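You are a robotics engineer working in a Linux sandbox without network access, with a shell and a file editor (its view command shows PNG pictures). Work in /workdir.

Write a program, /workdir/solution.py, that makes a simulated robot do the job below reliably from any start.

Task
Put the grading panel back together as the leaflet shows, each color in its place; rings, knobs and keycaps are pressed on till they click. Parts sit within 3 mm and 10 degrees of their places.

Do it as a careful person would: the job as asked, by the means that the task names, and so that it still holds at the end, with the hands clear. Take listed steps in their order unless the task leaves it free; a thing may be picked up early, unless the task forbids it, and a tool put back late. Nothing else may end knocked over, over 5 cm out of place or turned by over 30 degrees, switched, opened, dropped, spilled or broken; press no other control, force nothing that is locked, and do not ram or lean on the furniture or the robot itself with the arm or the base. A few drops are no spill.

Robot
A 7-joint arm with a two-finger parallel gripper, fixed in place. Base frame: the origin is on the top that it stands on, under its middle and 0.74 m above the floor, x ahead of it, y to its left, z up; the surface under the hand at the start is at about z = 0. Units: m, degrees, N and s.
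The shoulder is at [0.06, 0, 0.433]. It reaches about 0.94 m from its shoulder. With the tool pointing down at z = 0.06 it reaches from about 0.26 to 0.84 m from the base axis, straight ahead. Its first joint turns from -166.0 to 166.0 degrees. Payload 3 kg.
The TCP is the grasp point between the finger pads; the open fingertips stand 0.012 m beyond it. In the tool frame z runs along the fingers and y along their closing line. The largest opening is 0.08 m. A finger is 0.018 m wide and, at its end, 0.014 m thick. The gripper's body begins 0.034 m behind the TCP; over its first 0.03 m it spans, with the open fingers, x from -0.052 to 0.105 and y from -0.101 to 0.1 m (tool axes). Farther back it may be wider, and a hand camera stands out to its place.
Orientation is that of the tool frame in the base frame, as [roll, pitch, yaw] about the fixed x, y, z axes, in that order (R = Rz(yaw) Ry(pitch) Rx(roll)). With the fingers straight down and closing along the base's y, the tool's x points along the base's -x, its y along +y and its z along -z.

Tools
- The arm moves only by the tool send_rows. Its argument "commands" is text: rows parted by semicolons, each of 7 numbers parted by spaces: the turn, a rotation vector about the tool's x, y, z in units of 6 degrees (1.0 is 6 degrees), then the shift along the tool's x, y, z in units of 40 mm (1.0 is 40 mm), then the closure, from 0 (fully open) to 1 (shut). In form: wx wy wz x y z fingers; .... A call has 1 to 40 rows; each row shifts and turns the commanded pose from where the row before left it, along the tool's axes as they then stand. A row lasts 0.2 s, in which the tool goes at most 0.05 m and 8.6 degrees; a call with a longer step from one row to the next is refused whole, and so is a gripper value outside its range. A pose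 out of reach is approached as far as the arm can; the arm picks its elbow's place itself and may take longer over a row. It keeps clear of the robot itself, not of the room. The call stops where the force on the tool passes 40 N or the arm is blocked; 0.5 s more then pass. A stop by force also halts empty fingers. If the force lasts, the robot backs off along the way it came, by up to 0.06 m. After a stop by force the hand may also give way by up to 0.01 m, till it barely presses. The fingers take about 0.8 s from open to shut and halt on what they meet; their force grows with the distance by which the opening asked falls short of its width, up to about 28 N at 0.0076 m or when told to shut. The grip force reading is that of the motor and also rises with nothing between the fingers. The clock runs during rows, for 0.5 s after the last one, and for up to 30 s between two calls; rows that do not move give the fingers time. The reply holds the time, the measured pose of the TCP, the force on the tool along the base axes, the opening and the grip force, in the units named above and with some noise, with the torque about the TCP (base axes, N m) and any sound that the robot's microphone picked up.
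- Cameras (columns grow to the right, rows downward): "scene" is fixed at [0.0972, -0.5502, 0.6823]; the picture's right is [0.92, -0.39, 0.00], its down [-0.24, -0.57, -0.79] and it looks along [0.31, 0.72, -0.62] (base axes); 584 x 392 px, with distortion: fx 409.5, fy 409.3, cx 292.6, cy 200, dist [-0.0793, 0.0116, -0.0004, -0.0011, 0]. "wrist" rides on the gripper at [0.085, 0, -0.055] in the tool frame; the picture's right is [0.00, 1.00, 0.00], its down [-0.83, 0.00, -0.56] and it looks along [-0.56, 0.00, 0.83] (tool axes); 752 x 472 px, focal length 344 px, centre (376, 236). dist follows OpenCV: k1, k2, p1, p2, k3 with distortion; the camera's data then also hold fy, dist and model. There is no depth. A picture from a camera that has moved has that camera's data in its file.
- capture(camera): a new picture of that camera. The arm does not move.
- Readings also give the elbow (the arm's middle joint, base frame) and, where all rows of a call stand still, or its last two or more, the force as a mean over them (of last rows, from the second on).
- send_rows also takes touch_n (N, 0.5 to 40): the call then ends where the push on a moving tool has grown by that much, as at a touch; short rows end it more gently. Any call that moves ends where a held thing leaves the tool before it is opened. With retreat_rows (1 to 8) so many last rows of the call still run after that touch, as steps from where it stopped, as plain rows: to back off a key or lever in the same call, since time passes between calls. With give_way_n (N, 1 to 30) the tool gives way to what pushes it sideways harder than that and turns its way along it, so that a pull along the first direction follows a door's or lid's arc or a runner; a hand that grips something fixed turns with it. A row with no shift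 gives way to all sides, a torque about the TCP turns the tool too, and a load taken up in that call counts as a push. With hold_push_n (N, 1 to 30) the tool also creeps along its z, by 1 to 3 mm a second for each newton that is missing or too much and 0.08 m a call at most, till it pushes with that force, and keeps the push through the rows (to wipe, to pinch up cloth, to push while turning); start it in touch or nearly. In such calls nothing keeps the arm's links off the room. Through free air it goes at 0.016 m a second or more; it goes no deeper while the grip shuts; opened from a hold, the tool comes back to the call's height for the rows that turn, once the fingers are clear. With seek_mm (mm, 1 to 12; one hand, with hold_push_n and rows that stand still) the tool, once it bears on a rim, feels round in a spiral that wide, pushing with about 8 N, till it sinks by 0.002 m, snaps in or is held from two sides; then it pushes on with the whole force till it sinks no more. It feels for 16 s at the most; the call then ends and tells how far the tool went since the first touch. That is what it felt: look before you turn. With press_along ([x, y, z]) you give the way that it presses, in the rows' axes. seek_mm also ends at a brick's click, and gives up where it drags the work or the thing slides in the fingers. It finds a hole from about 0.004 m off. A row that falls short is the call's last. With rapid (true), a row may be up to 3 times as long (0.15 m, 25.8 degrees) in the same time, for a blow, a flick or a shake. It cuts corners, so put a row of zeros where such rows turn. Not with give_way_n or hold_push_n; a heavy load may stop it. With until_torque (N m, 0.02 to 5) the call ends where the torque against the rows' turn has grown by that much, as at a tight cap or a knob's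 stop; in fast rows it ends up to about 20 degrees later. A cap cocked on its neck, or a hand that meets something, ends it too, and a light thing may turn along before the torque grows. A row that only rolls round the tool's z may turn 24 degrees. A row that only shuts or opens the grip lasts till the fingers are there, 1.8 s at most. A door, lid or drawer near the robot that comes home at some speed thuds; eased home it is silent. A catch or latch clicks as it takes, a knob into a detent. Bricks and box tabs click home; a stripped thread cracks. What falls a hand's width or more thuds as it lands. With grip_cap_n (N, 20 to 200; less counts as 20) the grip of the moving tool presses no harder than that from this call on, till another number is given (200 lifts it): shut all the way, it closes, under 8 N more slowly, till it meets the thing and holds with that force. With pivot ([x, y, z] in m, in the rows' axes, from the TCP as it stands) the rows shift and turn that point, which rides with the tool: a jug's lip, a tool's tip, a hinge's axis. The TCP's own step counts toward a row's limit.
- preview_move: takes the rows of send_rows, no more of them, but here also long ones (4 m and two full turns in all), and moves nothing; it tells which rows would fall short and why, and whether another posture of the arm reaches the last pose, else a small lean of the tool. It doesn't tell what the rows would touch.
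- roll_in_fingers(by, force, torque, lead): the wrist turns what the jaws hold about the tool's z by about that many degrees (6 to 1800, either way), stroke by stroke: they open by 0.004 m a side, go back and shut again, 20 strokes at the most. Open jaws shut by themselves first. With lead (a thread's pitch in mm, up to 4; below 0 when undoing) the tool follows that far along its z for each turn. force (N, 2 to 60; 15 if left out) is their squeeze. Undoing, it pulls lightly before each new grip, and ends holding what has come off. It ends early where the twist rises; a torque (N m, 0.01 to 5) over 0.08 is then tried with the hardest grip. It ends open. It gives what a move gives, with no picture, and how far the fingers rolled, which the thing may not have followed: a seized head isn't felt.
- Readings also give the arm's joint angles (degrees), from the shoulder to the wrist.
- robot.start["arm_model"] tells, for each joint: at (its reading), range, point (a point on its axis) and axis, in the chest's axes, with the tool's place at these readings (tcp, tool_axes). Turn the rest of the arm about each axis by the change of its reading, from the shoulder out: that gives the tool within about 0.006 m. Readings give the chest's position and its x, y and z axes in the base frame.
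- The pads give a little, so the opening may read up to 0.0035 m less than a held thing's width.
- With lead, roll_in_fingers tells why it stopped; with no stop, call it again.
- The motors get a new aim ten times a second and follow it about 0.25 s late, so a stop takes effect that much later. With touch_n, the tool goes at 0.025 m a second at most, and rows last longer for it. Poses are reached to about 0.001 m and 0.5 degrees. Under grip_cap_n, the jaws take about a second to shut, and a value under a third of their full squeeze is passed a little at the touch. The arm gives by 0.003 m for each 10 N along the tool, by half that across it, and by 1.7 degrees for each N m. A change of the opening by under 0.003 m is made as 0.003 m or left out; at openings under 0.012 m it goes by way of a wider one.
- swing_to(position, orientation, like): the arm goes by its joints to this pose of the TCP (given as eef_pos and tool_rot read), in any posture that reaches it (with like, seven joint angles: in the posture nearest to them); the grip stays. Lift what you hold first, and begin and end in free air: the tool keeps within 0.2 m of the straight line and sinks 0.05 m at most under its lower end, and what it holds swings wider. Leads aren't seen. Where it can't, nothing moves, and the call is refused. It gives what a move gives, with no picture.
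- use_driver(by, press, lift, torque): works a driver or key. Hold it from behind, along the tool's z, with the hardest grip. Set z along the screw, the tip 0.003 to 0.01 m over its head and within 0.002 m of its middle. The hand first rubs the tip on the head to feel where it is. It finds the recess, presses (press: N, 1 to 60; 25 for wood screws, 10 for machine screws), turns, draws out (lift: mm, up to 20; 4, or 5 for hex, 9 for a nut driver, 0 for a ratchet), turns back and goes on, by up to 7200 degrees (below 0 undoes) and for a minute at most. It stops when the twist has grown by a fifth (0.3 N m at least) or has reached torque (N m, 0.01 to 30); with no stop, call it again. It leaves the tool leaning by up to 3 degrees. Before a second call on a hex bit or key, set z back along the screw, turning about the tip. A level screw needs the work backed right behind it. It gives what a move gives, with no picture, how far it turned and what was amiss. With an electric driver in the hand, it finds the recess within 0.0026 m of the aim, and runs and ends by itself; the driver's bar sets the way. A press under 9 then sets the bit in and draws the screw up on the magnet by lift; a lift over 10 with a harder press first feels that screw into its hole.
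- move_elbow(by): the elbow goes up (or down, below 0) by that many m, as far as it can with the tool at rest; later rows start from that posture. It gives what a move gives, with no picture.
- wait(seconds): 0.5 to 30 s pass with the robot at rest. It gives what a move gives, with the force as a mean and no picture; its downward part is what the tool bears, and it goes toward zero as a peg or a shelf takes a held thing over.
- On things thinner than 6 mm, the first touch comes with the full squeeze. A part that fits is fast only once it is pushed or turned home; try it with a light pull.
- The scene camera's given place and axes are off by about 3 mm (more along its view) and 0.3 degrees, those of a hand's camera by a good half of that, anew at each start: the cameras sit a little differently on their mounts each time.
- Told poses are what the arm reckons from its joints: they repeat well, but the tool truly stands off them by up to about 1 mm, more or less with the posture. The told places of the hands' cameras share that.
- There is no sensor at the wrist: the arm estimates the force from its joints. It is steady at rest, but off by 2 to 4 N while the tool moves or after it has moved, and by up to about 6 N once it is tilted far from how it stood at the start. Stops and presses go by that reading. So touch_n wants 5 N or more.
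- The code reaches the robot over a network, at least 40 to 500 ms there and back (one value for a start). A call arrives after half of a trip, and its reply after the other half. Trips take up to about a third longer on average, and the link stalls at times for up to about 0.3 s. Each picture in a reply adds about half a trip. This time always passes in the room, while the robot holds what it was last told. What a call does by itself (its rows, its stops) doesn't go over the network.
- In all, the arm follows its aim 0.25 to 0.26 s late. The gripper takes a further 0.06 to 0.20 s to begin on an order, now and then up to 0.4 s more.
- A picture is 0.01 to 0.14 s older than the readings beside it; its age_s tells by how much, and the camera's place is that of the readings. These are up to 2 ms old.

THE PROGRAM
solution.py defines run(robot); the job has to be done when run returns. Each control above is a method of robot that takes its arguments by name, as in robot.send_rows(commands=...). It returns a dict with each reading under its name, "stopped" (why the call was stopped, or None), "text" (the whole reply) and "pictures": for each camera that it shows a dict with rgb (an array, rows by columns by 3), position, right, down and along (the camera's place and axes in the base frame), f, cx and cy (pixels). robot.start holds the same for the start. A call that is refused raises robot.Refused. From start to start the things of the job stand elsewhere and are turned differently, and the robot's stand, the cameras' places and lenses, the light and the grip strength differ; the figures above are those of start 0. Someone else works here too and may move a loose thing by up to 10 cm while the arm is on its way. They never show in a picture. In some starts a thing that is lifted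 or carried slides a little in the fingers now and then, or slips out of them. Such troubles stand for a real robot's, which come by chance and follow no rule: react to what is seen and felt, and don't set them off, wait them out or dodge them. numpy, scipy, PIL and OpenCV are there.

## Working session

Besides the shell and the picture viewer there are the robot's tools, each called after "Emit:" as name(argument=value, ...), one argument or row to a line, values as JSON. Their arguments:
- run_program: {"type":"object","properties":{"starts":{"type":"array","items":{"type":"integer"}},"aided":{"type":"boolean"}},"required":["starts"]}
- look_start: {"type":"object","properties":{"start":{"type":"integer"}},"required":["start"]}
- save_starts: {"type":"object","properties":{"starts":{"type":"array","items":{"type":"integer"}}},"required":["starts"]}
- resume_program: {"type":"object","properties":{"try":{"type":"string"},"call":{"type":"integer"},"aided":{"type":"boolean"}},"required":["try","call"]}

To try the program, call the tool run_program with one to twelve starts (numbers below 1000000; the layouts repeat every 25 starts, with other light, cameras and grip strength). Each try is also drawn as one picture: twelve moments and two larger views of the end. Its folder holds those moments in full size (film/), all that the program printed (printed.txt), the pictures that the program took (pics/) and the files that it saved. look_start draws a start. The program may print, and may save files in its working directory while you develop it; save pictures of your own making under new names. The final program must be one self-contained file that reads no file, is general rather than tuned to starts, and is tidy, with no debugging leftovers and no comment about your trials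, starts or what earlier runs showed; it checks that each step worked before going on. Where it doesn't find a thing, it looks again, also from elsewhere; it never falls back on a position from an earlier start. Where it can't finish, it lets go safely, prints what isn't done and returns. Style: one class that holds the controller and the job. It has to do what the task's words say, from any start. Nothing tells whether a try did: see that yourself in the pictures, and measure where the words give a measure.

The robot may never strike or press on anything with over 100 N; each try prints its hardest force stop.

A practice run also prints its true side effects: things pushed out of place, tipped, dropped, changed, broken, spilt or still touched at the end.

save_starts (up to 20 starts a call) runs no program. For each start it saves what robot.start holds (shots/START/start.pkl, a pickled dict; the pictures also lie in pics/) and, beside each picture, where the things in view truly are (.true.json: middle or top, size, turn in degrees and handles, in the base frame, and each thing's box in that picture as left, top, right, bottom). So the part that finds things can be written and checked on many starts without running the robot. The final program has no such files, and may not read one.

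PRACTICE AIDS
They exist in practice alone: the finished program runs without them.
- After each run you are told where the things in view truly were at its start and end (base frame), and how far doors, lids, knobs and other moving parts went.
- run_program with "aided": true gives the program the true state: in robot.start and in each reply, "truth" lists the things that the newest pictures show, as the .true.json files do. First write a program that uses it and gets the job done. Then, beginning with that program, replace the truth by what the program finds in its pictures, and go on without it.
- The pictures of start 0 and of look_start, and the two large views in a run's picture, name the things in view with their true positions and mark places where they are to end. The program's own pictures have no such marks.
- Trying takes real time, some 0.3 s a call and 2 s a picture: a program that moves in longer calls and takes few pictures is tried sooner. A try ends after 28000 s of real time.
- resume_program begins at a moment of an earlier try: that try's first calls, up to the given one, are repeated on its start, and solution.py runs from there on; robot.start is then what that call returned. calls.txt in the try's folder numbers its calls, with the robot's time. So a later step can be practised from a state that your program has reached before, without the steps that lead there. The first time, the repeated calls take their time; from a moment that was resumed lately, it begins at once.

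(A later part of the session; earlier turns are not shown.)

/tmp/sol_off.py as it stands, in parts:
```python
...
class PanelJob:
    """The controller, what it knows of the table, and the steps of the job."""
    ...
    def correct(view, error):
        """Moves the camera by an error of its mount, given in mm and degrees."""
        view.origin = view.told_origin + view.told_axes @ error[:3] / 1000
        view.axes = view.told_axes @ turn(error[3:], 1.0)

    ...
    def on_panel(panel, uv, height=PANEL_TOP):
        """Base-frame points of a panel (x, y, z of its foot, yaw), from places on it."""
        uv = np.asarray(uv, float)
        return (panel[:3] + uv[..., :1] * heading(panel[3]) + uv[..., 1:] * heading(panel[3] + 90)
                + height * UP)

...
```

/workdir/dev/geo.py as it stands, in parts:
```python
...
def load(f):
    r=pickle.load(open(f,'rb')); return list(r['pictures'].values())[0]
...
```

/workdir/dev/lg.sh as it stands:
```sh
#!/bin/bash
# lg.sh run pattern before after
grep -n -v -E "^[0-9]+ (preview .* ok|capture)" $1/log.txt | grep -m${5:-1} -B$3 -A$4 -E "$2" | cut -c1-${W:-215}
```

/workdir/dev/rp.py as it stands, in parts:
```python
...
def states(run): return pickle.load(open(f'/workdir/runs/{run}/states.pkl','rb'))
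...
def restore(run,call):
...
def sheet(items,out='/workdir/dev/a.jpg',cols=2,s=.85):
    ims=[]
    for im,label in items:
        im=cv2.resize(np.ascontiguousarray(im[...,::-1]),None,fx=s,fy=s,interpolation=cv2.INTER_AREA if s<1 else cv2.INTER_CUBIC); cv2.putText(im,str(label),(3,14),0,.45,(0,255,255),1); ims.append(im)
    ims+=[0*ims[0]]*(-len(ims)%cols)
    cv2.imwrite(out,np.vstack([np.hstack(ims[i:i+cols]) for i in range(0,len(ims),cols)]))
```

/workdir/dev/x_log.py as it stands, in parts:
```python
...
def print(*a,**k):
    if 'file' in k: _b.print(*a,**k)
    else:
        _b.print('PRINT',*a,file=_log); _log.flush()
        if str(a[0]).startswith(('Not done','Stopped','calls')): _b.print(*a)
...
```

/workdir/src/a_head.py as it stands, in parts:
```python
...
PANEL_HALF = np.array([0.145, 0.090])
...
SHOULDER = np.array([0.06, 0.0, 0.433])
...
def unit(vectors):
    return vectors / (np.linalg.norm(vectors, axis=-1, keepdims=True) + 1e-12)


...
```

```bash
cd /workdir; sed -n 170,262p runs/015_start89/log.txt | cut -c1-250; echo; W=230 dev/lg.sh runs/015_start86 "arm was blocked" 14 12; W=230 dev/lg.sh runs/015_start81 "passed its limit" 10 6
```

```text
=== FILL ring silver (-0.092, -0.047) [396.3, 414.8, 33.1]
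113 send_rows 11 {} t 187.3 [260.4, 360.5, 329.5] [-179.9, 0.3, -120.1] F [1.5, 0.7, 2.1] op 0.0638 0.0 J [64, -14, -3, 151, -1, 42, 2]  
114 swing_to 1 {'position': [0.31, 0.45, 0.33], 'orientation': [-180.0, 0.0, -119.0], 'like': [61.0, 0.0, 0.0, 140.0, 0.0, 60.0, 0.0]} t 188.8 [312.0, 455.2, 330.0] [-179.9, 0.0, -119.1] F [2.9, 0.3, 0.9] op 0.0638 0.1 J [63, 3, -2, 131, 0, 46, 0]  
115 send_rows 1 {} t 190.5 [312.0, 454.9, 330.2] [-179.9, 0.2, -119.1] F [2.9, 0.7, 0.9] op 0.0 20.3 J [63, 2, -2, 131, 0, 45, 0]  
116 capture
   note 20 sure 14 missing [('silver', 'ring')]
117 swing_to 1 {'position': [0.1, 0.52, 0.33], 'orientation': [-180.0, 0.0, -94.0], 'like': [86.0, 0.0, 0.0, 140.0, 0.0, 60.0, 0.0]} t 193.6 [97.5, 518.9, 329.8] [179.8, 0.0, -93.9] F [1.6, -0.4, 0.5] op 0.0 20.0 J [74, 3, 11, 131, 0, 46, 0]  
118 capture
   note 20 sure 15 missing []
119 preview 9 ok
120 preview 9 ok
-- pick ring silver [96.1, 689.9, 11.0] pose [96.1, 689.9, 21.0] yaw 270 twist 183 lean 0
121 send_rows 11 {} t 199.4 [96.2, 689.9, 81.0] [-179.8, 0.0, -90.2] F [1.4, -0.2, -0.1] op 0.0726 0.0 J [79, 55, 8, 87, -11, 37, 3]  
122 capture
   TRUTH new trackball ring [0.114, 0.752, 0.007] -16.0 0
   note 19 sure 14 missing [('silver', 'ring')]
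PRINT silver ring: the part is no longer where it was seen
!! recover RuntimeError: the part is no longer where it was seen
123 send_rows 11 {} t 203.2 [86.6, 519.1, 329.9] [-179.8, 0.1, -90.2] F [2.4, 0.8, 0.7] op 0.0726 0.0 J [70, 3, 16, 131, -1, 45, -1]  
124 swing_to 1 {'position': [0.09, 0.52, 0.33], 'orientation': [-180.0, -0.85, -93.0], 'like': [87.0, 0.0, 0.0, 140.0, 0.0, 60.0, 0.0]} t 204.5 [87.5, 518.9, 330.8] [179.9, -0.7, -93.1] F [-0.2, 1.5, 0.4] op 0.0726 0.1 J [84, 3, 2, 130, 0, 47, 0]  
125 capture
   note 20 sure 14 missing [('silver', 'ring')]
126 swing_to 1 {'position': [0.22, 0.49, 0.33], 'orientation': [-180.0, 0.0, -108.0], 'like': [72.0, 0.0, 0.0, 140.0, 0.0, 60.0, 0.0]} t 206.5 [221.6, 493.8, 330.7] [179.9, -0.1, -107.9] F [0.2, 0.9, -0.7] op 0.0726 0.0 J [74, 2, -2, 131, 0, 46, 0]  
127 send_rows 1 {} t 208.3 [220.8, 494.7, 330.4] [-179.9, -0.2, -107.8] F [0.8, 0.2, -1.4] op 0.0 19.3 J [74, 3, -2, 130, 0, 46, 0]  
128 capture
   note 20 sure 14 missing [('silver', 'ring')]
129 swing_to 1 {'position': [0.18, 0.38, 0.33], 'orientation': [-180.0, -6.08, -108.0], 'like': [72.0, 0.0, 0.0, 140.0, 0.0, 60.0, 0.0]} t 210.7 [183.4, 380.4, 330.4] [-180.0, -5.8, -107.9] F [2.2, 2.5, 0.1] op 0.0 19.3 J [73, -13, -1, 149, 0, 50, 0]
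130 capture
   note 20 sure 15 missing []
131 preview 9 ok
132 preview 10 ok
-- pick ring silver [112.6, 746.6, 11.0] pose [112.6, 746.6, 21.0] yaw 270 twist 184 lean 0
133 send_rows 17 {} t 216.8 [112.9, 745.6, 79.2] [179.9, -0.2, -90.2] F [1.5, -1.0, -0.1] op 0.0722 0.1 J [82, 66, 5, 66, -6, 47, 0]  
134 capture
   note 20 sure 15 missing []
135 send_rows 3 {'touch_n': 10} t 221.1 [114.5, 748.2, 23.2] [180.0, -0.2, -89.7] F [1.4, 1.0, 0.9] op 0.0722 0.0 J [82, 75, 5, 57, -7, 47, -1] stopped in row 3: the force on the tool changed by as much as was asked; the commanded pose now lies on th
136 capture
137 send_rows 2 {'touch_n': 10} t 223.0 [114.8, 751.5, 23.2] [-179.8, 0.0, -89.9] F [1.4, -0.1, 1.3] op 0.0722 0.0 J [82, 76, 5, 56, -7, 47, -1] stopped in row 2: the force on the tool changed by as much as was asked; the commanded pose now lies on t
138 send_rows 1 {} t 224.9 [115.2, 751.5, 23.2] [-179.8, 0.0, -89.9] F [2.1, 0.7, 0.2] op 0.0555 26.0 J [82, 76, 5, 56, -7, 47, -1]  
139 send_rows 4 {} t 226.5 [115.0, 750.6, 77.6] [179.9, -0.2, -90.0] F [0.9, -1.0, -0.1] op 0.0555 26.5 J [81, 67, 5, 64, -7, 48, -1]  
   held [1.02, 0.0, 15.54] hover [114.2, 748.1, 11.0] q 0.87 close [114.3, 750.5, 7.7] q 0.79 L [1.03, 1.22, 1.24, 0.99]
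140 preview 10 ok
141 send_rows 16 {} t 228.6 [122.6, 686.4, 97.4] [179.8, -0.1, -92.1] F [0.3, 1.3, -0.2] op 0.0008 0.0 J [79, 53, 5, 89, -7, 38, 1] stopped in row 4: the held thing left the tool; the commanded pose is now the measured one 
PRINT silver ring: the part slipped out of the fingers
!! recover RuntimeError: the part slipped out of the fingers
142 send_rows 11 {} t 231.6 [107.5, 518.1, 330.0] [-179.9, -0.1, -92.0] F [1.0, 1.6, 0.3] op 0.0 20.4 J [72, 3, 12, 131, -1, 46, -2]  
143 swing_to 1 {'position': [0.11, 0.52, 0.33], 'orientation': [-180.0, -1.01, -95.21], 'like': [84.79, 0.0, 0.0, 140.0, 0.0, 60.0, 0.0]} t 232.8 [107.2, 518.3, 330.1] [179.9, -1.1, -95.3] F [0.6, -0.1, 0.6] op 0.0 20.7 J [72, 3, 12, 130, 0, 47, 0]  
144 capture
   TRUTH new trackball ring [0.109, 0.691, 0.007] -19.0 0
   note 20 sure 14 missing [('silver', 'ring')]
145 swing_to 1 {'position': [0.12, 0.52, 0.33], 'orientation': [-180.0, 0.0, -97.0], 'like': [83.0, 0.0, 0.0, 140.0, 0.0, 60.0, 0.0]} t 235.0 [123.7, 516.1, 330.0] [179.9, -0.2, -97.1] F [1.0, 1.1, 0.2] op 0.0 19.8 J [85, 3, -2, 130, 0, 46, 0]  
146 capture
   note 20 sure 14 missing [('silver', 'ring')]
147 swing_to 1 {'position': [0.11, 0.4, 0.33], 'orientation': [180.0, -6.08, -97.0], 'like': [83.0, 0.0, 0.0, 140.0, 0.0, 60.0, 0.0]} t 237.3 [108.7, 396.7, 330.4] [-179.8, -5.8, -97.0] F [0.9, 2.5, -1.0] op 0.0 20.5 J [81, -13, 2, 149, 0, 50, 0]  
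148 capture
   note 20 sure 14 missing [('silver', 'ring')]
149 swing_to 1 {'position': [0.27, 0.34, 0.33], 'orientation': [180.0, -6.08, -122.0], 'like': [58.0, 0.0, 0.0, 140.0, 0.0, 60.0, 0.0]} t 239.7 [272.5, 338.9, 330.2] [-180.0, -6.1, -122.1] F [-0.8, 1.7, 0.8] op 0.0 20.2 J [57, -13, 0, 148, 0, 50, 0] 
150 capture
   note 22 sure 15 missing []
151 preview 9 ok
152 preview 9 ok
-- pick ring silver [108.4, 684.8, 11.0] pose [108.4, 684.8, 21.0] yaw 270 twist 184 lean 0
153 send_rows 19 {} t 246.4 [107.1, 685.2, 81.1] [180.0, 0.0, -89.9] F [0.5, 0.4, 0.0] op 0.0718 0.1 J [77, 55, 10, 88, -14, 37, 4]  
154 capture
   note 22 sure 15 missing []
155 send_rows 3 {'touch_n': 10} t 250.6 [108.2, 687.9, 23.0] [-179.7, 0.2, -90.0] F [0.3, -0.7, 5.1] op 0.0718 0.0 J [78, 63, 9, 82, -14, 34, 4]  
156 capture
157 send_rows 2 {'touch_n': 10} t 252.6 [108.5, 690.0, 22.6] [-179.1, 0.3, -90.1] F [0.7, 0.8, 2.6] op 0.0718 0.1 J [78, 63, 8, 82, -15, 34, 5] stopped in row 2: the force on the tool changed by as much as was asked; the commanded pose now lies on th
158 send_rows 1 {} t 254.3 [108.2, 690.0, 22.7] [-179.3, 0.5, -90.1] F [1.5, -0.9, 3.3] op 0.0559 25.7 J [78, 63, 8, 82, -15, 34, 4]  
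159 send_rows 4 {} t 255.9 [109.5, 688.5, 77.1] [179.9, -0.2, -90.1] F [0.8, 0.3, -0.8] op 0.0559 25.6 J [76, 56, 10, 87, -14, 37, 4]  
   held [1.17, -0.0, 14.78] hover [109.0, 686.8, 11.0] q 0.83 close [109.0, 689.0, 7.9] q 0.80 L [1.02, 1.25, 1.08]
160 preview 9 ok
161 send_rows 14 {} t 258.0 [181.5, 620.7, 97.2] [179.5, 0.0, -101.3] F [0.7, 0.5, 0.3] op 0.0 20.4 J [69, 45, 8, 104, -11, 30, 7] stopped in row 5: the held thing left the tool; the commanded pose is now the measured one 
PRINT silver ring: the part slipped out of the fingers
!! recover RuntimeError: the part slipped out of the fingers
162 send_rows 11 {} t 261.0 [158.5, 502.7, 330.1] [179.8, 0.1, -101.2] F [1.8, 0.4, 0.0] op 0.0 20.1 J [62, 1, 16, 132, 0, 45, 0]  
163 swing_to 1 {'position': [0.16, 0.5, 0.33], 'orientation': [180.0, -6.08, -101.08], 'like': [78.92, 0.0, 0.0, 140.0, 0.0, 60.0, 0.0]} t 262.4 [158.4, 503.4, 330.5] [179.9, -5.8, -101.1] F [0.7, 0.5, 0.2] op 0.0 20.1 J [80, 4, -1, 127, 0, 53, 0]  
164 capture
   TRUTH new trackball ring [0.159, 0.64, 0.017] -7.0 12
   note 22 sure 14 missing [('silver', 'ring')]
165 swing_to 1 {'position': [0.25, 0.49, 0.33], 'orientation': [-180.0, 0.0, -111.0], 'like': [69.0, 0.0, 0.0, 140.0, 0.0, 60.0, 0.0]} t 264.5 [246.5, 485.6, 330.1] [179.8, 0.0, -111.0] F [0.1, 1.4, -0.6] op 0.0 20.6 J [73, 2, -4, 131, 0, 46, 0]  
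166 capture
   note 23 sure 14 missing [('silver', 'ring')]
167 swing_to 1 {'position': [0.2, 0.37, 0.33], 'orientation': [-180.0, -6.08, -111.0], 'like': [69.0, 0.0, 0.0, 140.0, 0.0, 60.0, 0.0]} t 266.7 [203.2, 372.6, 329.8] [179.8, -5.9, -110.9] F [2.9, 1.7, 1.8] op 0.0 20.7 J [68, -13, 0, 149, 0, 50, 0]  
168 capture
   note 22 sure 14 missing [('silver', 'ring')]
169 swing_to 1 {'position': [0.35, 0.28, 0.33], 'orientation': [-180.0, -6.08, -136.0], 'like': [44.0, 0.0, 0.0, 140.0, 0.0, 60.0, 0.0]} t 269.4 [347.6, 278.1, 330.1] [-179.9, -6.3, -136.0] F [-0.2, -0.1, 0.1] op 0.0 20.2 J [43, -13, 0, 148, 0, 51, 0
170 capture
   note 21 sure 14 missing [('silver', 'ring')]
171 swing_to 1 {'position': [0.43, 0.36, 0.33], 'orientation': [-180.0, 0.0, -136.0], 'like': [44.0, 0.0, 0.0, 140.0, 0.0, 60.0, 0.0]} t 271.8 [434.2, 361.5, 330.3] [179.8, 0.0, -135.9] F [0.1, -0.3, -0.7] op 0.0 20.2 J [42, 3, 1, 131, 0, 46, 0]  
172 capture
   note 20 sure 14 missing [('silver', 'ring')]
173 swing_to 1 {'position': [0.19, 0.33, 0.33], 'orientation': [-180.0, -38.48, -111.0], 'like': [69.0, 0.0, 0.0, 140.0, 0.0, 60.0, 0.0]} t 274.5 [185.4, 326.6, 330.2] [-179.8, -38.4, -110.9] F [3.5, 2.0, 1.3] op 0.0 20.5 J [53, -1, 15, 135, 0, 84, 0

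451:301 send_rows 12 {'touch_n': 6} t 497.3 [346.3, 328.3, 47.7] [179.9, 0.2, 177.6] F [-1.8, 1.0, 1.0] op 0.0183 32.4 J [53, 37, -1, 141, 18, 1, 36] stopped in row 9: the force on the tool changed by as much as was asked; the com
452:302 send_rows 5 {'hold_push_n': 20, 'press_along': [0.0, -0.0, 1.0], 'seek_mm': 4} t 500.3 [345.5, 327.2, 43.6] [179.8, 0.2, 177.6] F [-1.1, 1.8, 1.9] op 0.0183 33.0 J [53, 37, 0, 141, 18, 1, 36] stopped in row 5: it sank and 
453:303 send_rows 1 {} t 501.8 [345.5, 327.1, 43.5] [179.8, 0.2, 177.6] F [-1.4, 2.2, 0.6] op 0.0254 0.1 J [53, 37, 0, 141, 18, 1, 36]  
454:304 send_rows 3 {} t 503.2 [344.2, 327.2, 103.4] [179.8, 0.2, 177.6] F [-0.7, 1.5, -1.0] op 0.0254 0.0 J [58, 26, -5, 145, 17, 7, 38]  
455:   done True 
456:=== FILL keycap yellow (-0.11536000000000002, 0.0201) [378.9, 327.0, 37.0]
460:-- pick keycap yellow [188.5, -23.8, 11.5] pose [190.7, -24.1, 21.7] yaw 172 twist 181 lean 48
461:308 send_rows 17 {} t 508.5 [235.0, -30.4, 61.6] [179.9, -48.1, 171.9] F [-1.0, 0.4, -0.8] op 0.0335 0.1 J [6, 33, -11, 154, 12, 41, -10]  
463:   note 14 sure 5 missing []
464:310 send_rows 3 {'touch_n': 10} t 512.5 [190.5, -24.4, 21.3] [179.9, -48.1, 171.9] F [-1.1, 1.5, -0.6] op 0.0335 0.2 J [3, 42, -6, 156, 16, 30, -12]  
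466:312 send_rows 1 {} t 514.4 [190.4, -24.4, 21.3] [179.9, -48.1, 171.9] F [-1.0, 1.5, -0.6] op 0.0186 33.2 J [3, 42, -6, 156, 16, 30, -12]  
467:313 send_rows 4 {} t 516.0 [234.5, -30.7, 59.9] [179.9, -48.1, 171.9] F [-1.4, 1.1, -0.9] op 0.0186 33.1 J [6, 33, -10, 154, 12, 41, -10]  
468:   held [-6.88, 0.0, 9.41] hover [188.3, -24.0, 11.5] q 0.77 close [188.1, -23.6, 9.9] q 0.79 L [1.08, 1.06, 1.09, 1.06, 1.06]
469:-- set_down
471:315 send_rows 10 {} t 519.2 [434.4, 55.4, 68.7] [-179.5, -48.3, -171.9] F [-2.5, 1.3, -1.0] op 0.0186 33.2 J [15, 42, -6, 118, 5, 67, -3] stopped in row 10: the arm was blocked; the commanded pose is now the measured one {'the
472:PRINT yellow keycap: stopped in row 10: the arm was blocked; the commanded pose is now the measured one
473:!! recover RuntimeError: stopped in row 10: the arm was blocked; the commanded pose is now the measured one
474:316 send_rows 3 {} t 520.6 [460.6, 58.9, 112.1] [179.7, -48.3, -171.4] F [-1.0, 1.6, -1.4] op 0.0186 33.0 J [15, 39, -7, 115, 4, 73, -3]  
475:317 send_rows 14 {} t 524.2 [406.7, 51.3, 330.1] [-180.0, 0.0, -171.5] F [-1.3, 1.6, -0.9] op 0.0186 32.7 J [14, -26, -6, 161, -4, 44, 3]  
476:318 swing_to 1 {'position': [0.4, -0.06, 0.33], 'orientation': [180.0, -40.0, 169.52], 'like': [-10.48, 0.0, 0.0, 140.0, 0.0, 60.0, 0.0]} t 526.1 [404.3, -63.9, 329.7] [179.9, -39.9, 169.4] F [-1.0, 1.1, -0.8] op 0.0186 32.8 J
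478:   inhand yellow keycap [-1.0, 0.0, 0.0] tilt 8
479:   note 10 sure 4 missing [('yellow', 'keycap')]
480:-- set_down
482:321 send_rows 15 {} t 531.0 [428.7, 133.4, 61.0] [-179.7, -47.9, -160.4] F [-1.7, 2.2, -1.1] op 0.0186 33.1 J [8, 45, 10, 115, -8, 67, 6]  {'the wrist leant on something, up to 7 N': ''}
484:   inhand yellow keycap [-1.0, -0.0, 1.0] tilt 0
485:   note 10 sure 4 missing [('yellow', 'keycap')]
486:323 send_rows 3 {} t 532.9 [389.0, 118.2, 38.8] [179.6, -47.9, -159.9] F [-1.1, 2.0, -0.3] op 0.0186 33.5 J [8, 45, 9, 122, -9, 61, 6]  
128:84 send_rows 4 {} t 120.0 [311.0, 704.1, 82.2] [-179.9, 0.0, -149.7] F [0.7, -0.7, 0.1] op 0.0555 44.9 J [75, 65, -7, 67, 8, 47, 36]  
129:   held [-0.43, -0.0, 9.15] hover [312.1, 704.2, 11.0] q 0.91 close [311.8, 703.9, 12.2] q 0.85 L [1.12, 1.3, 1.17, 1.19, 1.2, 1.14]
131:86 send_rows 12 {} t 123.4 [156.2, 424.3, 98.7] [179.9, -0.3, -104.9] F [1.1, 0.5, -1.1] op 0.0555 44.5 J [75, 27, 0, 145, -2, 7, 3]  
133:   inhand trackball ring [-2.0, -1.0, -0.0] tilt 1
134:   panel True [244.88, 371.53, -0.42, 176.18]
135:-- put pose [156.3, 424.7, 43.2] yaw 255 twist 178 lean 0
136:88 send_rows 2 {} t 124.9 [157.1, 423.8, 56.2] [179.9, -0.2, -105.0] F [-0.1, -0.3, -1.2] op 0.0555 45.0 J [76, 35, 0, 142, -2, 2, 3]  
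137:89 send_rows 2 {} t 126.0 [155.6, 423.8, 54.8] [-179.8, 0.1, -105.0] F [0.7, 0.2, -1.2] op 0.0555 45.1 J [77, 35, 0, 142, -2, 1, 4]  
138:90 send_rows 12 {'touch_n': 6} t 128.8 [155.8, 423.8, 44.3] [-179.8, 0.1, -105.0] F [1.0, 0.4, -1.4] op 0.0555 43.6 J [77, 37, 0, 141, -2, 0, 4] stopped in row 10: the force on the tool changed by as much as was asked; the com
139:91 send_rows 10 {'hold_push_n': 22, 'press_along': [0.0, 0.0, 1.0]} t 131.5 [155.7, 423.4, 42.8] [-179.9, 0.0, -105.0] F [-0.8, -7.8, 21.1] op 0.0555 43.8 J [76, 37, 0, 141, -2, 0, 4]  {'heard': 'snap'}
140:92 send_rows 1 {} t 132.9 [155.6, 423.2, 42.8] [180.0, 0.0, -105.0] F [-0.7, -0.1, -0.1] op 0.0581 0.1 J [76, 37, 0, 141, -2, 0, 4] stopped in row 1: the force on the tool passed its limit at 40 N (the readings are from after 
141:93 send_rows 3 {} t 134.2 [155.2, 423.2, 102.8] [180.0, 0.0, -105.0] F [-0.6, 1.5, -0.7] op 0.0642 0.0 J [76, 26, 0, 146, -2, 7, 4]  
142:   done True 
143:=== FILL ring silver (0.0, -0.047) [248.0, 418.4, 33.1]
146:-- pick ring silver [393.3, 679.7, 11.0] pose [393.3, 679.7, 21.0] yaw 240 twist 176 lean 0
147:96 send_rows 12 {} t 138.3 [393.5, 679.5, 81.3] [-180.0, 0.0, -120.1] F [-0.2, 0.2, 1.1] op 0.0722 0.0 J [64, 67, 0, 62, 0, 49, 3]  
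149:   note 23 sure 15 missing [('silver', 'ring'), ('silver', 'ring')]
```

View /workdir/runs/015_start89/film.png

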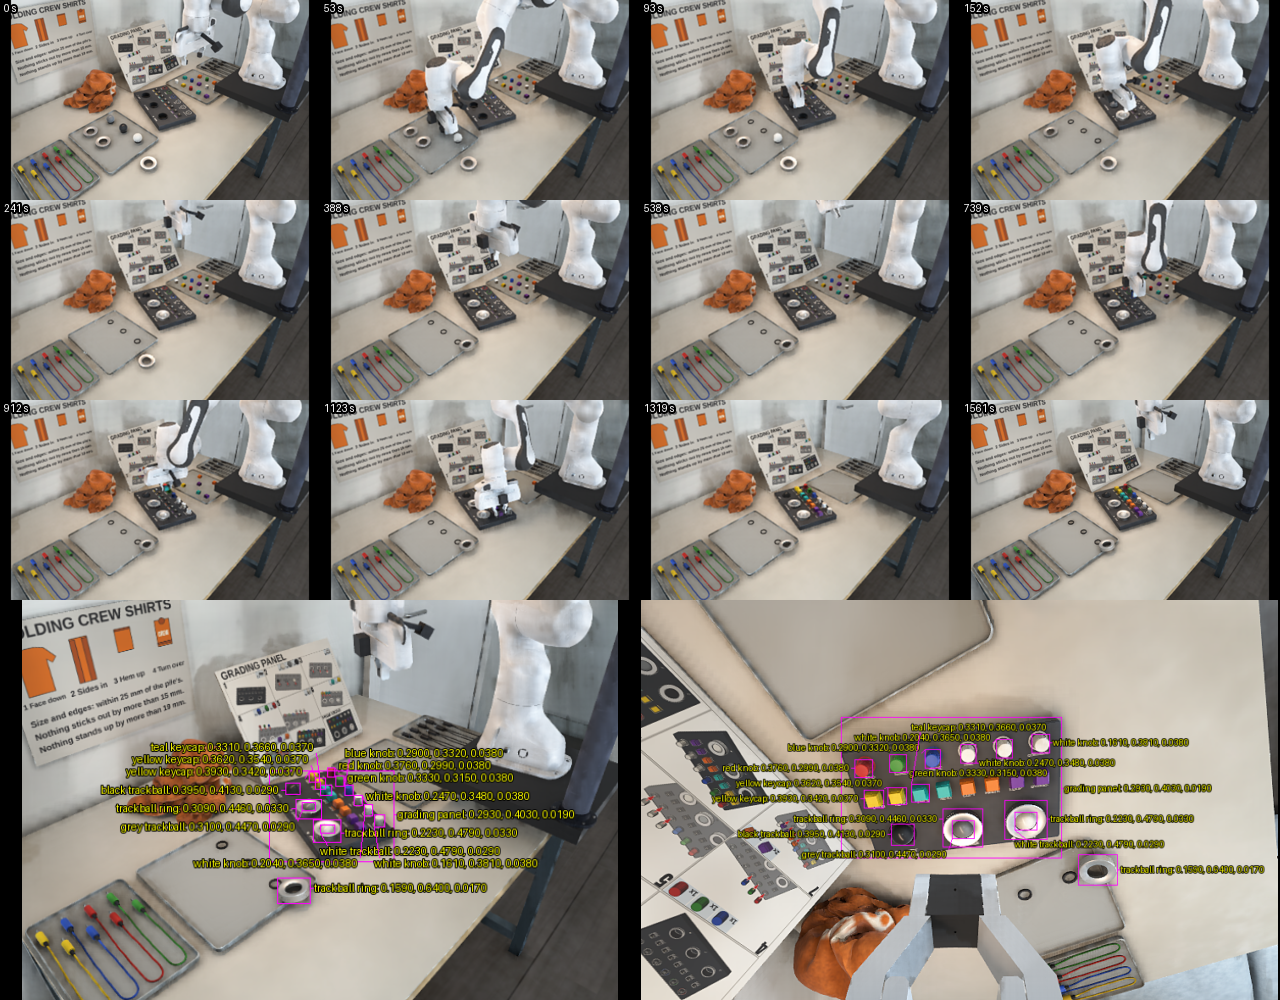

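```bash
cd /workdir; cat dev/rp.py dev/off.py dev/ed.py; ls runs/015_start89/pics | sed -n 1,12p; ls runs/015_start89/pics | grep -E "^(13[0-9]|15[0-9]|16[0-9])_"
```

```text
import sys; sys.path.insert(0,'/workdir/dev')
from off import *
def states(run): return pickle.load(open(f'/workdir/runs/{run}/states.pkl','rb'))
def picfile(run,call):
    F=sorted(glob.glob('/workdir/runs/%s/pics/*_wrist.png'%run),key=lambda f:int(os.path.basename(f).split('_')[0]))
    if call==0: return F[0]
    S=_S.setdefault(run,None) or states(run); _S[run]=S
    return F[1+[x['call'] for x in S].index(call)]
_S={}
def restore(run,call):
    S=_S.setdefault(run,None) or states(run); _S[run]=S
    s=[x for x in S if x['call']==call][0]
    st=dict(S[0]['state']); J=job(0)
    p0=loadpic(picfile(run,0)); 
    J.state=s['state']; J.aim=J.measured(); J.panel=s['panel']; J.mount_error=s['err']
    pic=loadpic(picfile(run,call))
    A=camera_axes(p0); R0=np.diag([-1.,1,-1])
    J.mount_axes=J.aim.axes.T@camera_axes(pic); J.mount_place=J.aim.axes.T@(pic['position']-J.aim.position)
    J.held=s['held'] and Record(**s['held'])
    for seat,d in zip(J.seats,s['done']): seat.done=d
    J.parts=[Record(**p) for p in s['parts']]
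    return J,J.make_view(pic),s

def sheet(items,out='/workdir/dev/a.jpg',cols=2,s=.85):
    ims=[]
    for im,label in items:
        im=cv2.resize(np.ascontiguousarray(im[...,::-1]),None,fx=s,fy=s,interpolation=cv2.INTER_AREA if s<1 else cv2.INTER_CUBIC); cv2.putText(im,str(label),(3,14),0,.45,(0,255,255),1); ims.append(im)
    ims+=[0*ims[0]]*(-len(ims)%cols)
    cv2.imwrite(out,np.vstack([np.hstack(ims[i:i+cols]) for i in range(0,len(ims),cols)]))
import sys,json,pickle,glob,time
import numpy as np,cv2
sys.path.insert(0,'/workdir/dev')
import os
if os.path.exists('/workdir/src/b_init.py'):
    src=''.join(open(f).read() for f in sorted(glob.glob('/workdir/src/?_*.py')))
else:
    src=open('/workdir/src/a_head.py').read()+'''class PanelJob:
    def __init__(self,robot):
        self.state=robot.start; self.panel=None; self.held=None; self.mount_error=np.zeros(6)
        self.seats=[Record(kind=k,colour=c,uv=uv,done=False) for st in LEAFLET for k,c,uv in st]
        p=robot.start['pictures']['wrist']; R=Rotation.from_euler('xyz',robot.start['tool_rot'],degrees=True).as_matrix()
        self.mount_axes=R.T@Rotation.from_matrix(np.stack([p[k] for k in ('right','down','along')],1)).as_matrix(); self.mount_place=R.T@(p['position']-robot.start['eef_pos'])
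'''+open('/workdir/src/c_see.py').read()
open('/tmp/sol_off.py','w').write(src)
exec(compile(src,'/tmp/sol_off.py','exec'))
from lay import *
def job(i): return PanelJob(Record(start=pickle.load(open(f'/workdir/shots/{i}/start.pkl','rb')),Refused=ValueError))
def loadpic(f):
    p=json.load(open(f[:-4]+'.json')); p['rgb']=cv2.imread(f)[...,::-1].copy(); p['position']=np.array(p['position']); return p
TR=[('keycap','purple'),('knob','white'),('keycap','yellow'),('keycap','teal'),('knob','white'),('keycap','orange'),('knob','red'),('keycap','purple'),('knob','green'),('keycap','yellow'),('knob','blue'),('keycap','orange'),('knob','white'),('keycap','teal')]
def truth(i):
    t=layout(i%25); o,a=room(i%25); g=[x for x in t if x['name']=='green knob']
    if g: d=np.array(g[0]['centre'][:2])-o; a=np.degrees(np.arctan2(d[1],d[0]))+90
    out=[(k,c,q) for (k,c),q in zip(TR,tray@R2(a).T+o)]
    for x in t:
        if x['name']=='trackball ring': out.append(('ring','silver',np.array(x['centre'][:2])))
        elif 'trackball' in x['name']: out.append(('ball',x['name'].split()[0],np.array(x['centre'][:2])))
    return out
def draw(J,view,parts,s=1):
    im=cv2.resize(view.rgb,None,fx=s,fy=s,interpolation=cv2.INTER_CUBIC)
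    for p in parts:
        for q in project(view,J.outline(view,p)[0]): cv2.circle(im,tuple(np.round((q+.5)*s-.5).astype(int)),0,(0,255,0),-1)
        q=project(view,p.centre)*s; cv2.putText(im,'%s %.2f'%((p.colour or '?')[:2],getattr(p,'quality',0)),(int(q[0])+8,int(q[1])-8),0,.4,(255,255,0),1)
    return im
def judge(J,view,i,parts,tol=.012):
    T=truth(i); used=set(); good=[];bad=[];miss=[]
    for p in parts:
        m=[k for k,t in enumerate(T) if t[0]==p.kind and np.linalg.norm(t[2]-p.centre[:2])<tol]
        if m: used.add(m[0]); good.append((p,T[m[0]]))
        else: bad.append(p)
    for k,t in enumerate(T):
        px=project(view,np.r_[t[2],.012]+rim(KINDS[t[0]].width/2+.003,0))
        if k not in used and sample(view.free,px[None]).min()>.99: miss.append(t)
    return good,bad,miss
def sub(path, pairs):
    path='/workdir/'+path
    s=open(path).read()
    for a,b in pairs:
        assert s.count(a)==1,(path,a,s.count(a))
        s=s.replace(a,b)
    open(path,'w').write(s)
def cut(path,a,b,new=''):
    path='/workdir/'+path
    s=open(path).read(); i=s.index(a); j=s.index(b,i); open(path,'w').write(s[:i]+new+s[j:])
000_scene.json
000_scene.png
000_wrist.json
000_wrist.png
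003_wrist.json
003_wrist.png
007_wrist.json
007_wrist.png
010_wrist.json
010_wrist.png
014_wrist.json
014_wrist.png
131_wrist.json
131_wrist.png
152_wrist.json
152_wrist.png
155_wrist.json
155_wrist.png
157_wrist.json
157_wrist.png
162_wrist.json
162_wrist.png
164_wrist.json
164_wrist.png
```

```bash
cd /workdir/dev; cat > t22.py <<'E'
from rp import *
run='015_start89'
it=[]
for c in (134,136,154,156,164,168):
    J,v,s=restore(run,c); it.append((v.rgb,c))
sheet(it,s=.85)
E
python3 t22.py
```

```text
(no output)
```

View /workdir/dev/a.jpg

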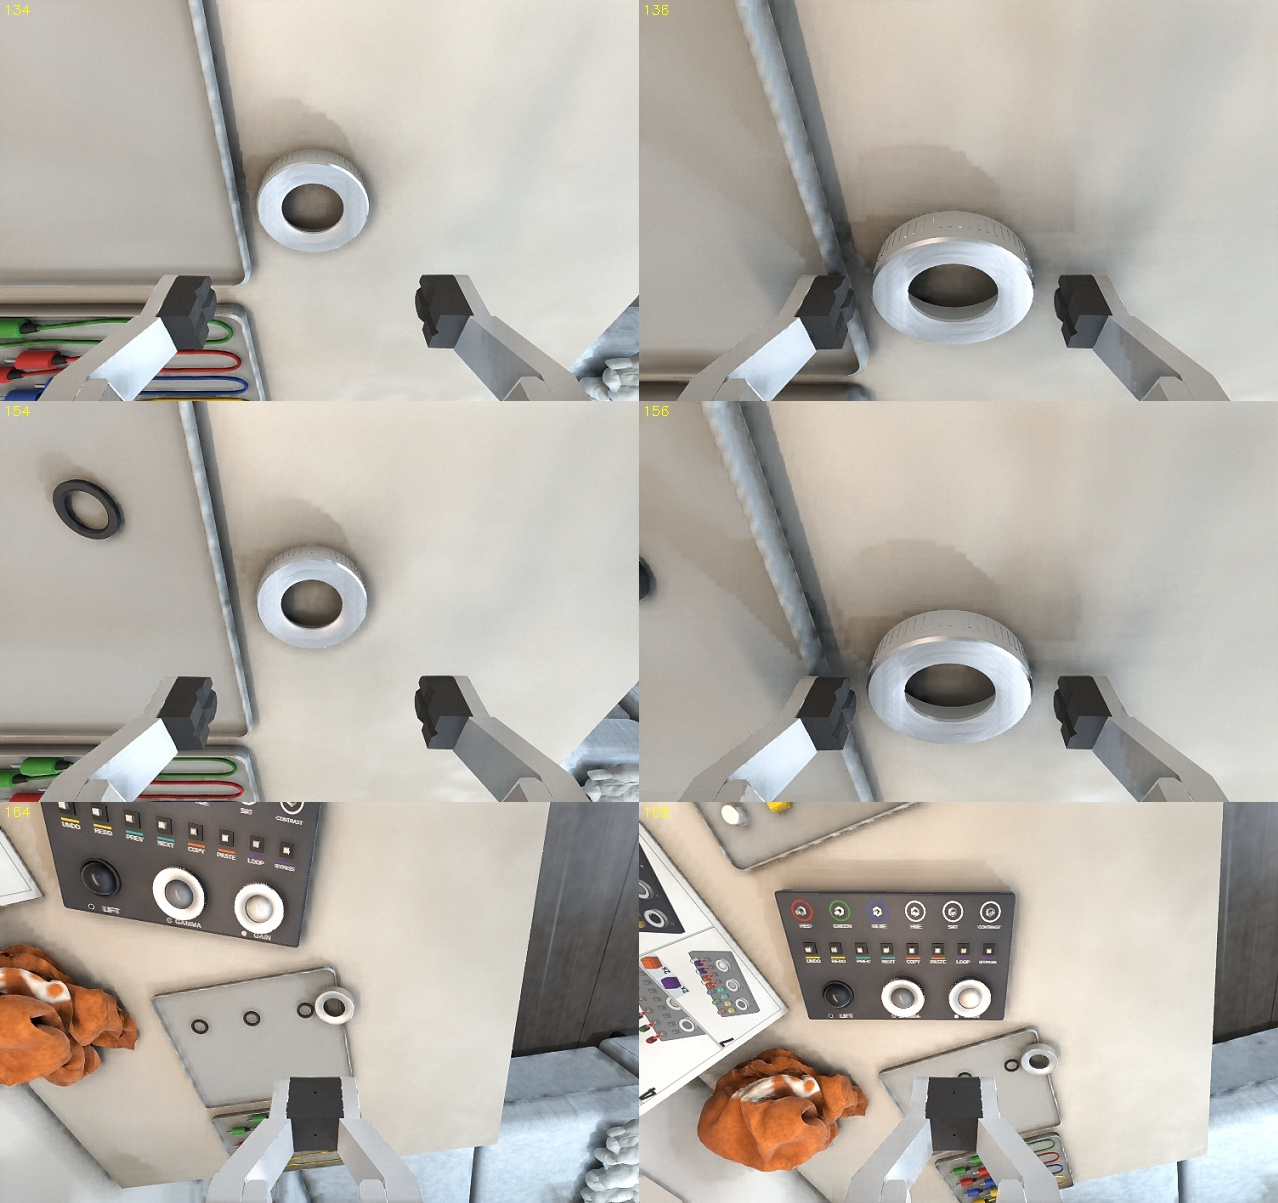

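```bash
cd /workdir; grep -H -E "leant|blocked" runs/01[2-5]_*/log.txt | cut -c1-330 | sed 's/F \[.*J \[/J [/' | head -20; cat dev/lay.py | head -40; python3 - <<'E'
import json,glob
t=json.load(open(glob.glob('/workdir/shots/11/pics/*scene.true.json')[0])); T=t if isinstance(t,list) else t['things']
print([x['name'] for x in T])
E
```

```text
runs/014_start70/log.txt:377 send_rows 10 {} t 491.9 [434.3, 63.4, 62.6] [-179.8, -47.9, -170.6] J [31, 46, -19, 118, 16, 67, -11]  {'the wrist leant on something, up to 9 N': '', 'stops so far': '2, the hardest at 40 N'}
runs/015_start84/log.txt:233 send_rows 10 {} t 331.6 [429.7, 125.9, 67.2] [-180.0, -43.9, -165.0] J [27, 41, -9, 120, 9, 62, -4]  {'the wrist leant on something, up to 7 N': ''}
runs/015_start84/log.txt:318 send_rows 10 {} t 454.0 [433.1, 50.9, 61.3] [179.8, -48.1, -172.2] J [18, 44, -10, 118, 8, 66, -6]  {'the wrist leant on something, up to 4 N': ''}
runs/015_start86/log.txt:315 send_rows 10 {} t 519.2 [434.4, 55.4, 68.7] [-179.5, -48.3, -171.9] J [15, 42, -6, 118, 5, 67, -3] stopped in row 10: the arm was blocked; the commanded pose is now the measured one {'the wrist leant on something, up to 11 N': ''}
runs/015_start86/log.txt:PRINT yellow keycap: stopped in row 10: the arm was blocked; the commanded pose is now the measured one
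runs/015_start86/log.txt:!! recover RuntimeError: stopped in row 10: the arm was blocked; the commanded pose is now the measured one
runs/015_start86/log.txt:321 send_rows 15 {} t 531.0 [428.7, 133.4, 61.0] [-179.7, -47.9, -160.4] J [8, 45, 10, 115, -8, 67, 6]  {'the wrist leant on something, up to 7 N': ''}
runs/015_start90/log.txt:231 send_rows 10 {} t 419.6 [435.7, 135.2, 65.0] [-179.9, -44.2, -165.2] J [37, 44, -17, 117, 17, 65, -8]  {'the wrist leant on something, up to 6 N': ''}
runs/015_start94/log.txt:235 send_rows 10 {} t 353.0 [433.2, 128.4, 67.0] [-179.6, -44.1, -165.2] J [29, 42, -10, 118, 10, 63, -4]  {'the wrist leant on something, up to 6 N': ''}
runs/015_start94/log.txt:285 send_rows 14 {} t 428.5 [434.7, 134.0, 61.1] [179.8, -48.0, -160.3] J [45, 49, -24, 113, 20, 71, -14]  {'the wrist leant on something, up to 9 N': ''}
import json,numpy as np
def layout(i):
    t=json.load(open(f'/workdir/shots/{i}/pics/000_scene.true.json'))['things']
    return t
def R2(a): c,s=np.cos(np.radians(a)),np.sin(np.radians(a)); return np.array([[c,-s],[s,c]])
def room(i):
    t=layout(i); k=[x for x in t if x['name']=='red knob'][0]
    return np.array(k['centre'][:2]),k['yaw']-90
tray=np.array([(x,y) for x in (-.1,-.05,0,.05,.1) for y in (0,-.07,-.14)])[:-1]
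targets=np.array([(x,-.048) for x in (-.094,0,.094)]+[(-.1175+.047*k,.068) for k in range(6)]+[(-.1175+.0336*k,.02) for k in range(8)])
if __name__=='__main__':
  for i in range(25):
    t=layout(i); o,a=room(i); p=t[0]
    T=targets@R2(p['yaw']).T+p['centre'][:2]
    P=tray@R2(a).T+o
    rs=lambda X:np.hypot(X[:,0]-.06,X[:,1])
    rings=np.array([x['centre'][:2] for x in t if 'trackball' in x['name']])
    pr=(np.array(p['centre'][:2])-o)@R2(a)
    print(i,'room',np.round(o,3),a,'panel in room',np.round(pr,3),round((p['yaw']-a+180)%360-180),'tgt r',np.round(np.sort(rs(T))[[0,1,2,-1]],3),'near',np.round(T[rs(T).argmin()],3),'tray',np.round(np.sort(rs(P))[:6],3),'ring',np.round(np.sort(rs(rings))[-2:],3))
['grading panel', 'black trackball', 'grey trackball', 'white trackball', 'trackball ring', 'trackball ring', 'trackball ring', 'red knob', 'green knob', 'blue knob', 'white knob', 'white knob', 'white knob', 'yellow keycap', 'yellow keycap', 'teal keycap']
```

View /workdir/runs/015_start86/film.png

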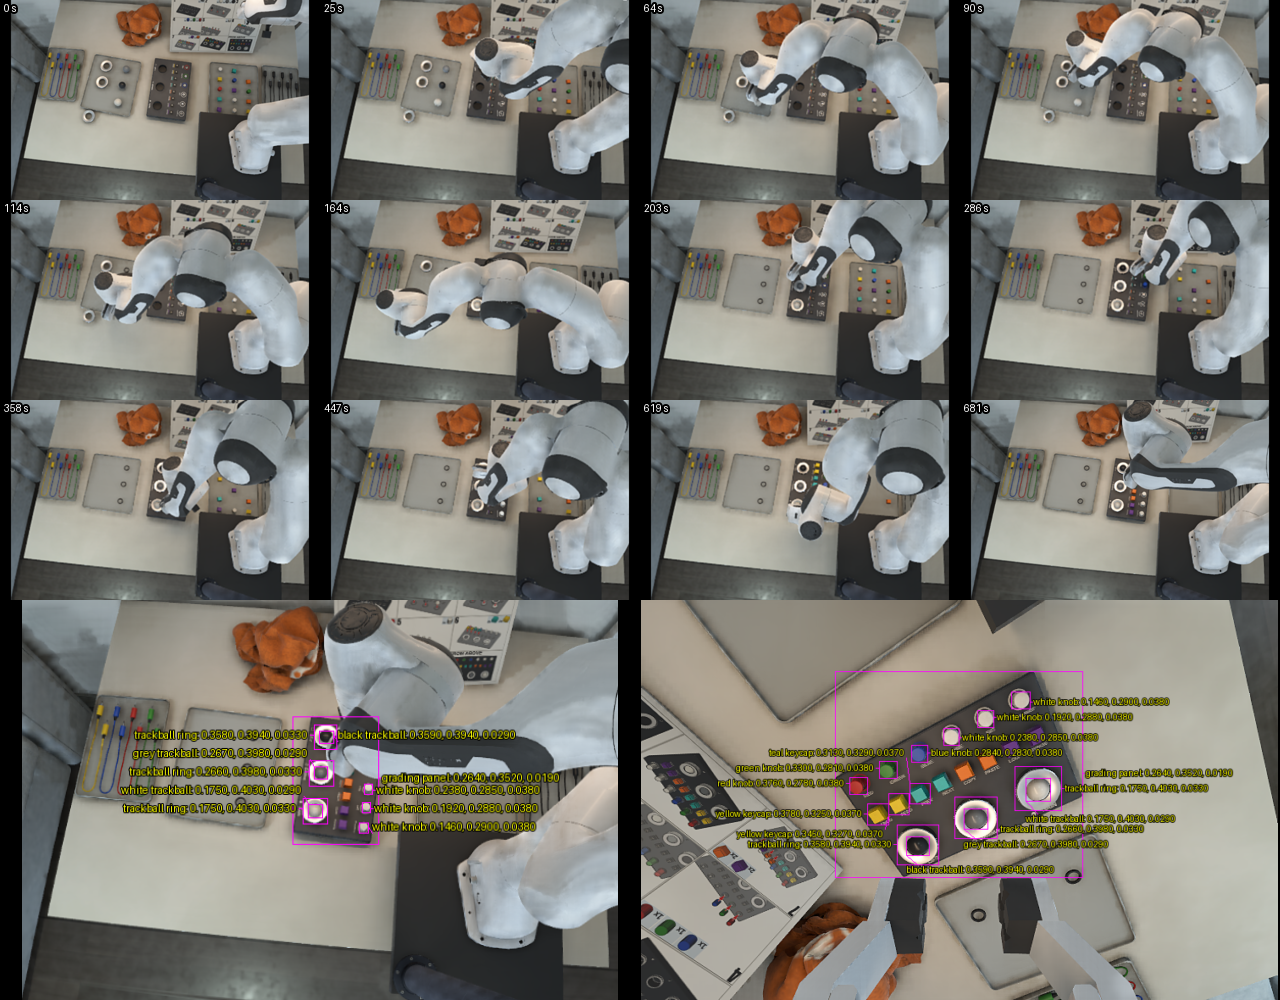

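```bash
cd /workdir/dev; cat > t23.py <<'E'
from rp import *
from scipy.spatial import cKDTree
sift=cv2.SIFT_create(1500,contrastThreshold=0.02)
def feats(v):
    k,d=sift.detectAndCompute(cv2.cvtColor(v.rgb,cv2.COLOR_RGB2GRAY),np.uint8(v.free))
    px=np.array([q.pt for q in k]); flat=(px-v.centre)/v.focal
    return Record(origin=v.origin,rays=unit(np.c_[flat,np.ones(len(px))]@v.axes.T),d=d)
def tri(a,b):
    M=cv2.BFMatcher().knnMatch(a.d,b.d,k=2)
    ij=np.array([(m.queryIdx,m.trainIdx) for m,n in M if m.distance<.75*n.distance]).reshape(-1,2).astype(int)
    p,q=a.rays[ij[:,0]],b.rays[ij[:,1]]; base=b.origin-a.origin
    n=np.cross(p,q); nn=(n*n).sum(1)+1e-12
    s=(np.cross(base,q)*n).sum(1)/nn; t=(np.cross(base,p)*n).sum(1)/nn
    gap=abs(n@base)/np.sqrt(nn)
    ok=(nn>.12**2)&(gap<.002)&(s>.05)&(t>.05)&(s<.8)
    return (a.origin+p*s[:,None])[ok]
def cloud(run,n=25):
    S=states(run); V=[]; P=[]
    err=S[-1]['err']
    for s in S[:n]:
        if s['held']: break
        J,v,_=restore(run,s['call']); J.correct(v,err); f=feats(v)
        for g in V[-4:]: P.append(tri(f,g))
        V.append(f)
    return np.vstack(P),len(V),S[-1]['panel']
if __name__=='__main__':
  ims=[]
  for run in sys.argv[1:]:
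    t=time.time(); P,n,panel=cloud(run); Q=P[(P[:,2]>.04)&(P[:,2]<.4)]
    d=cKDTree(Q).query(Q,6)[0][:,-1]; good=d<.02
    print(run,n,len(P),len(Q),good.sum(),time.time()-t)
    im=np.full((420,420,3),40,np.uint8)
    def px(p): return (int(330-p[1]*330),int(370-p[0]*400*330/400))
    for p,g in zip(Q,good):
        c=cv2.applyColorMap(np.uint8([[min(255,p[2]/.3*255)]]),cv2.COLORMAP_JET)[0,0][::-1]
        cv2.circle(im,px(p),1 if g else 0,tuple(int(x) for x in c) if g else (255,255,255),-1)
    cv2.polylines(im,[np.array([px(PanelJob.on_panel(panel,PANEL_HALF*np.array(s))) for s in [(1,1),(1,-1),(-1,-1),(-1,1)]])],True,(200,200,200))
    for r in (.3,.4,.5,.6): cv2.circle(im,px(SHOULDER),int(r*330),(70,70,70))
    ims.append((im,run))
  sheet(ims,cols=3,s=1)
E
python3 t23.py 015_start86 015_start84 015_start90 015_start79 015_start120 015_start88
```

```text
015_start86 14 1270 299 210 1.425050973892212
015_start84 14 1275 239 148 1.5172879695892334
015_start90 14 1169 114 61 1.6686787605285645
015_start79 18 1277 468 362 1.6041722297668457
015_start120 13 1094 184 88 1.4495794773101807
015_start88 25 1151 227 158 2.4545412063598633
```

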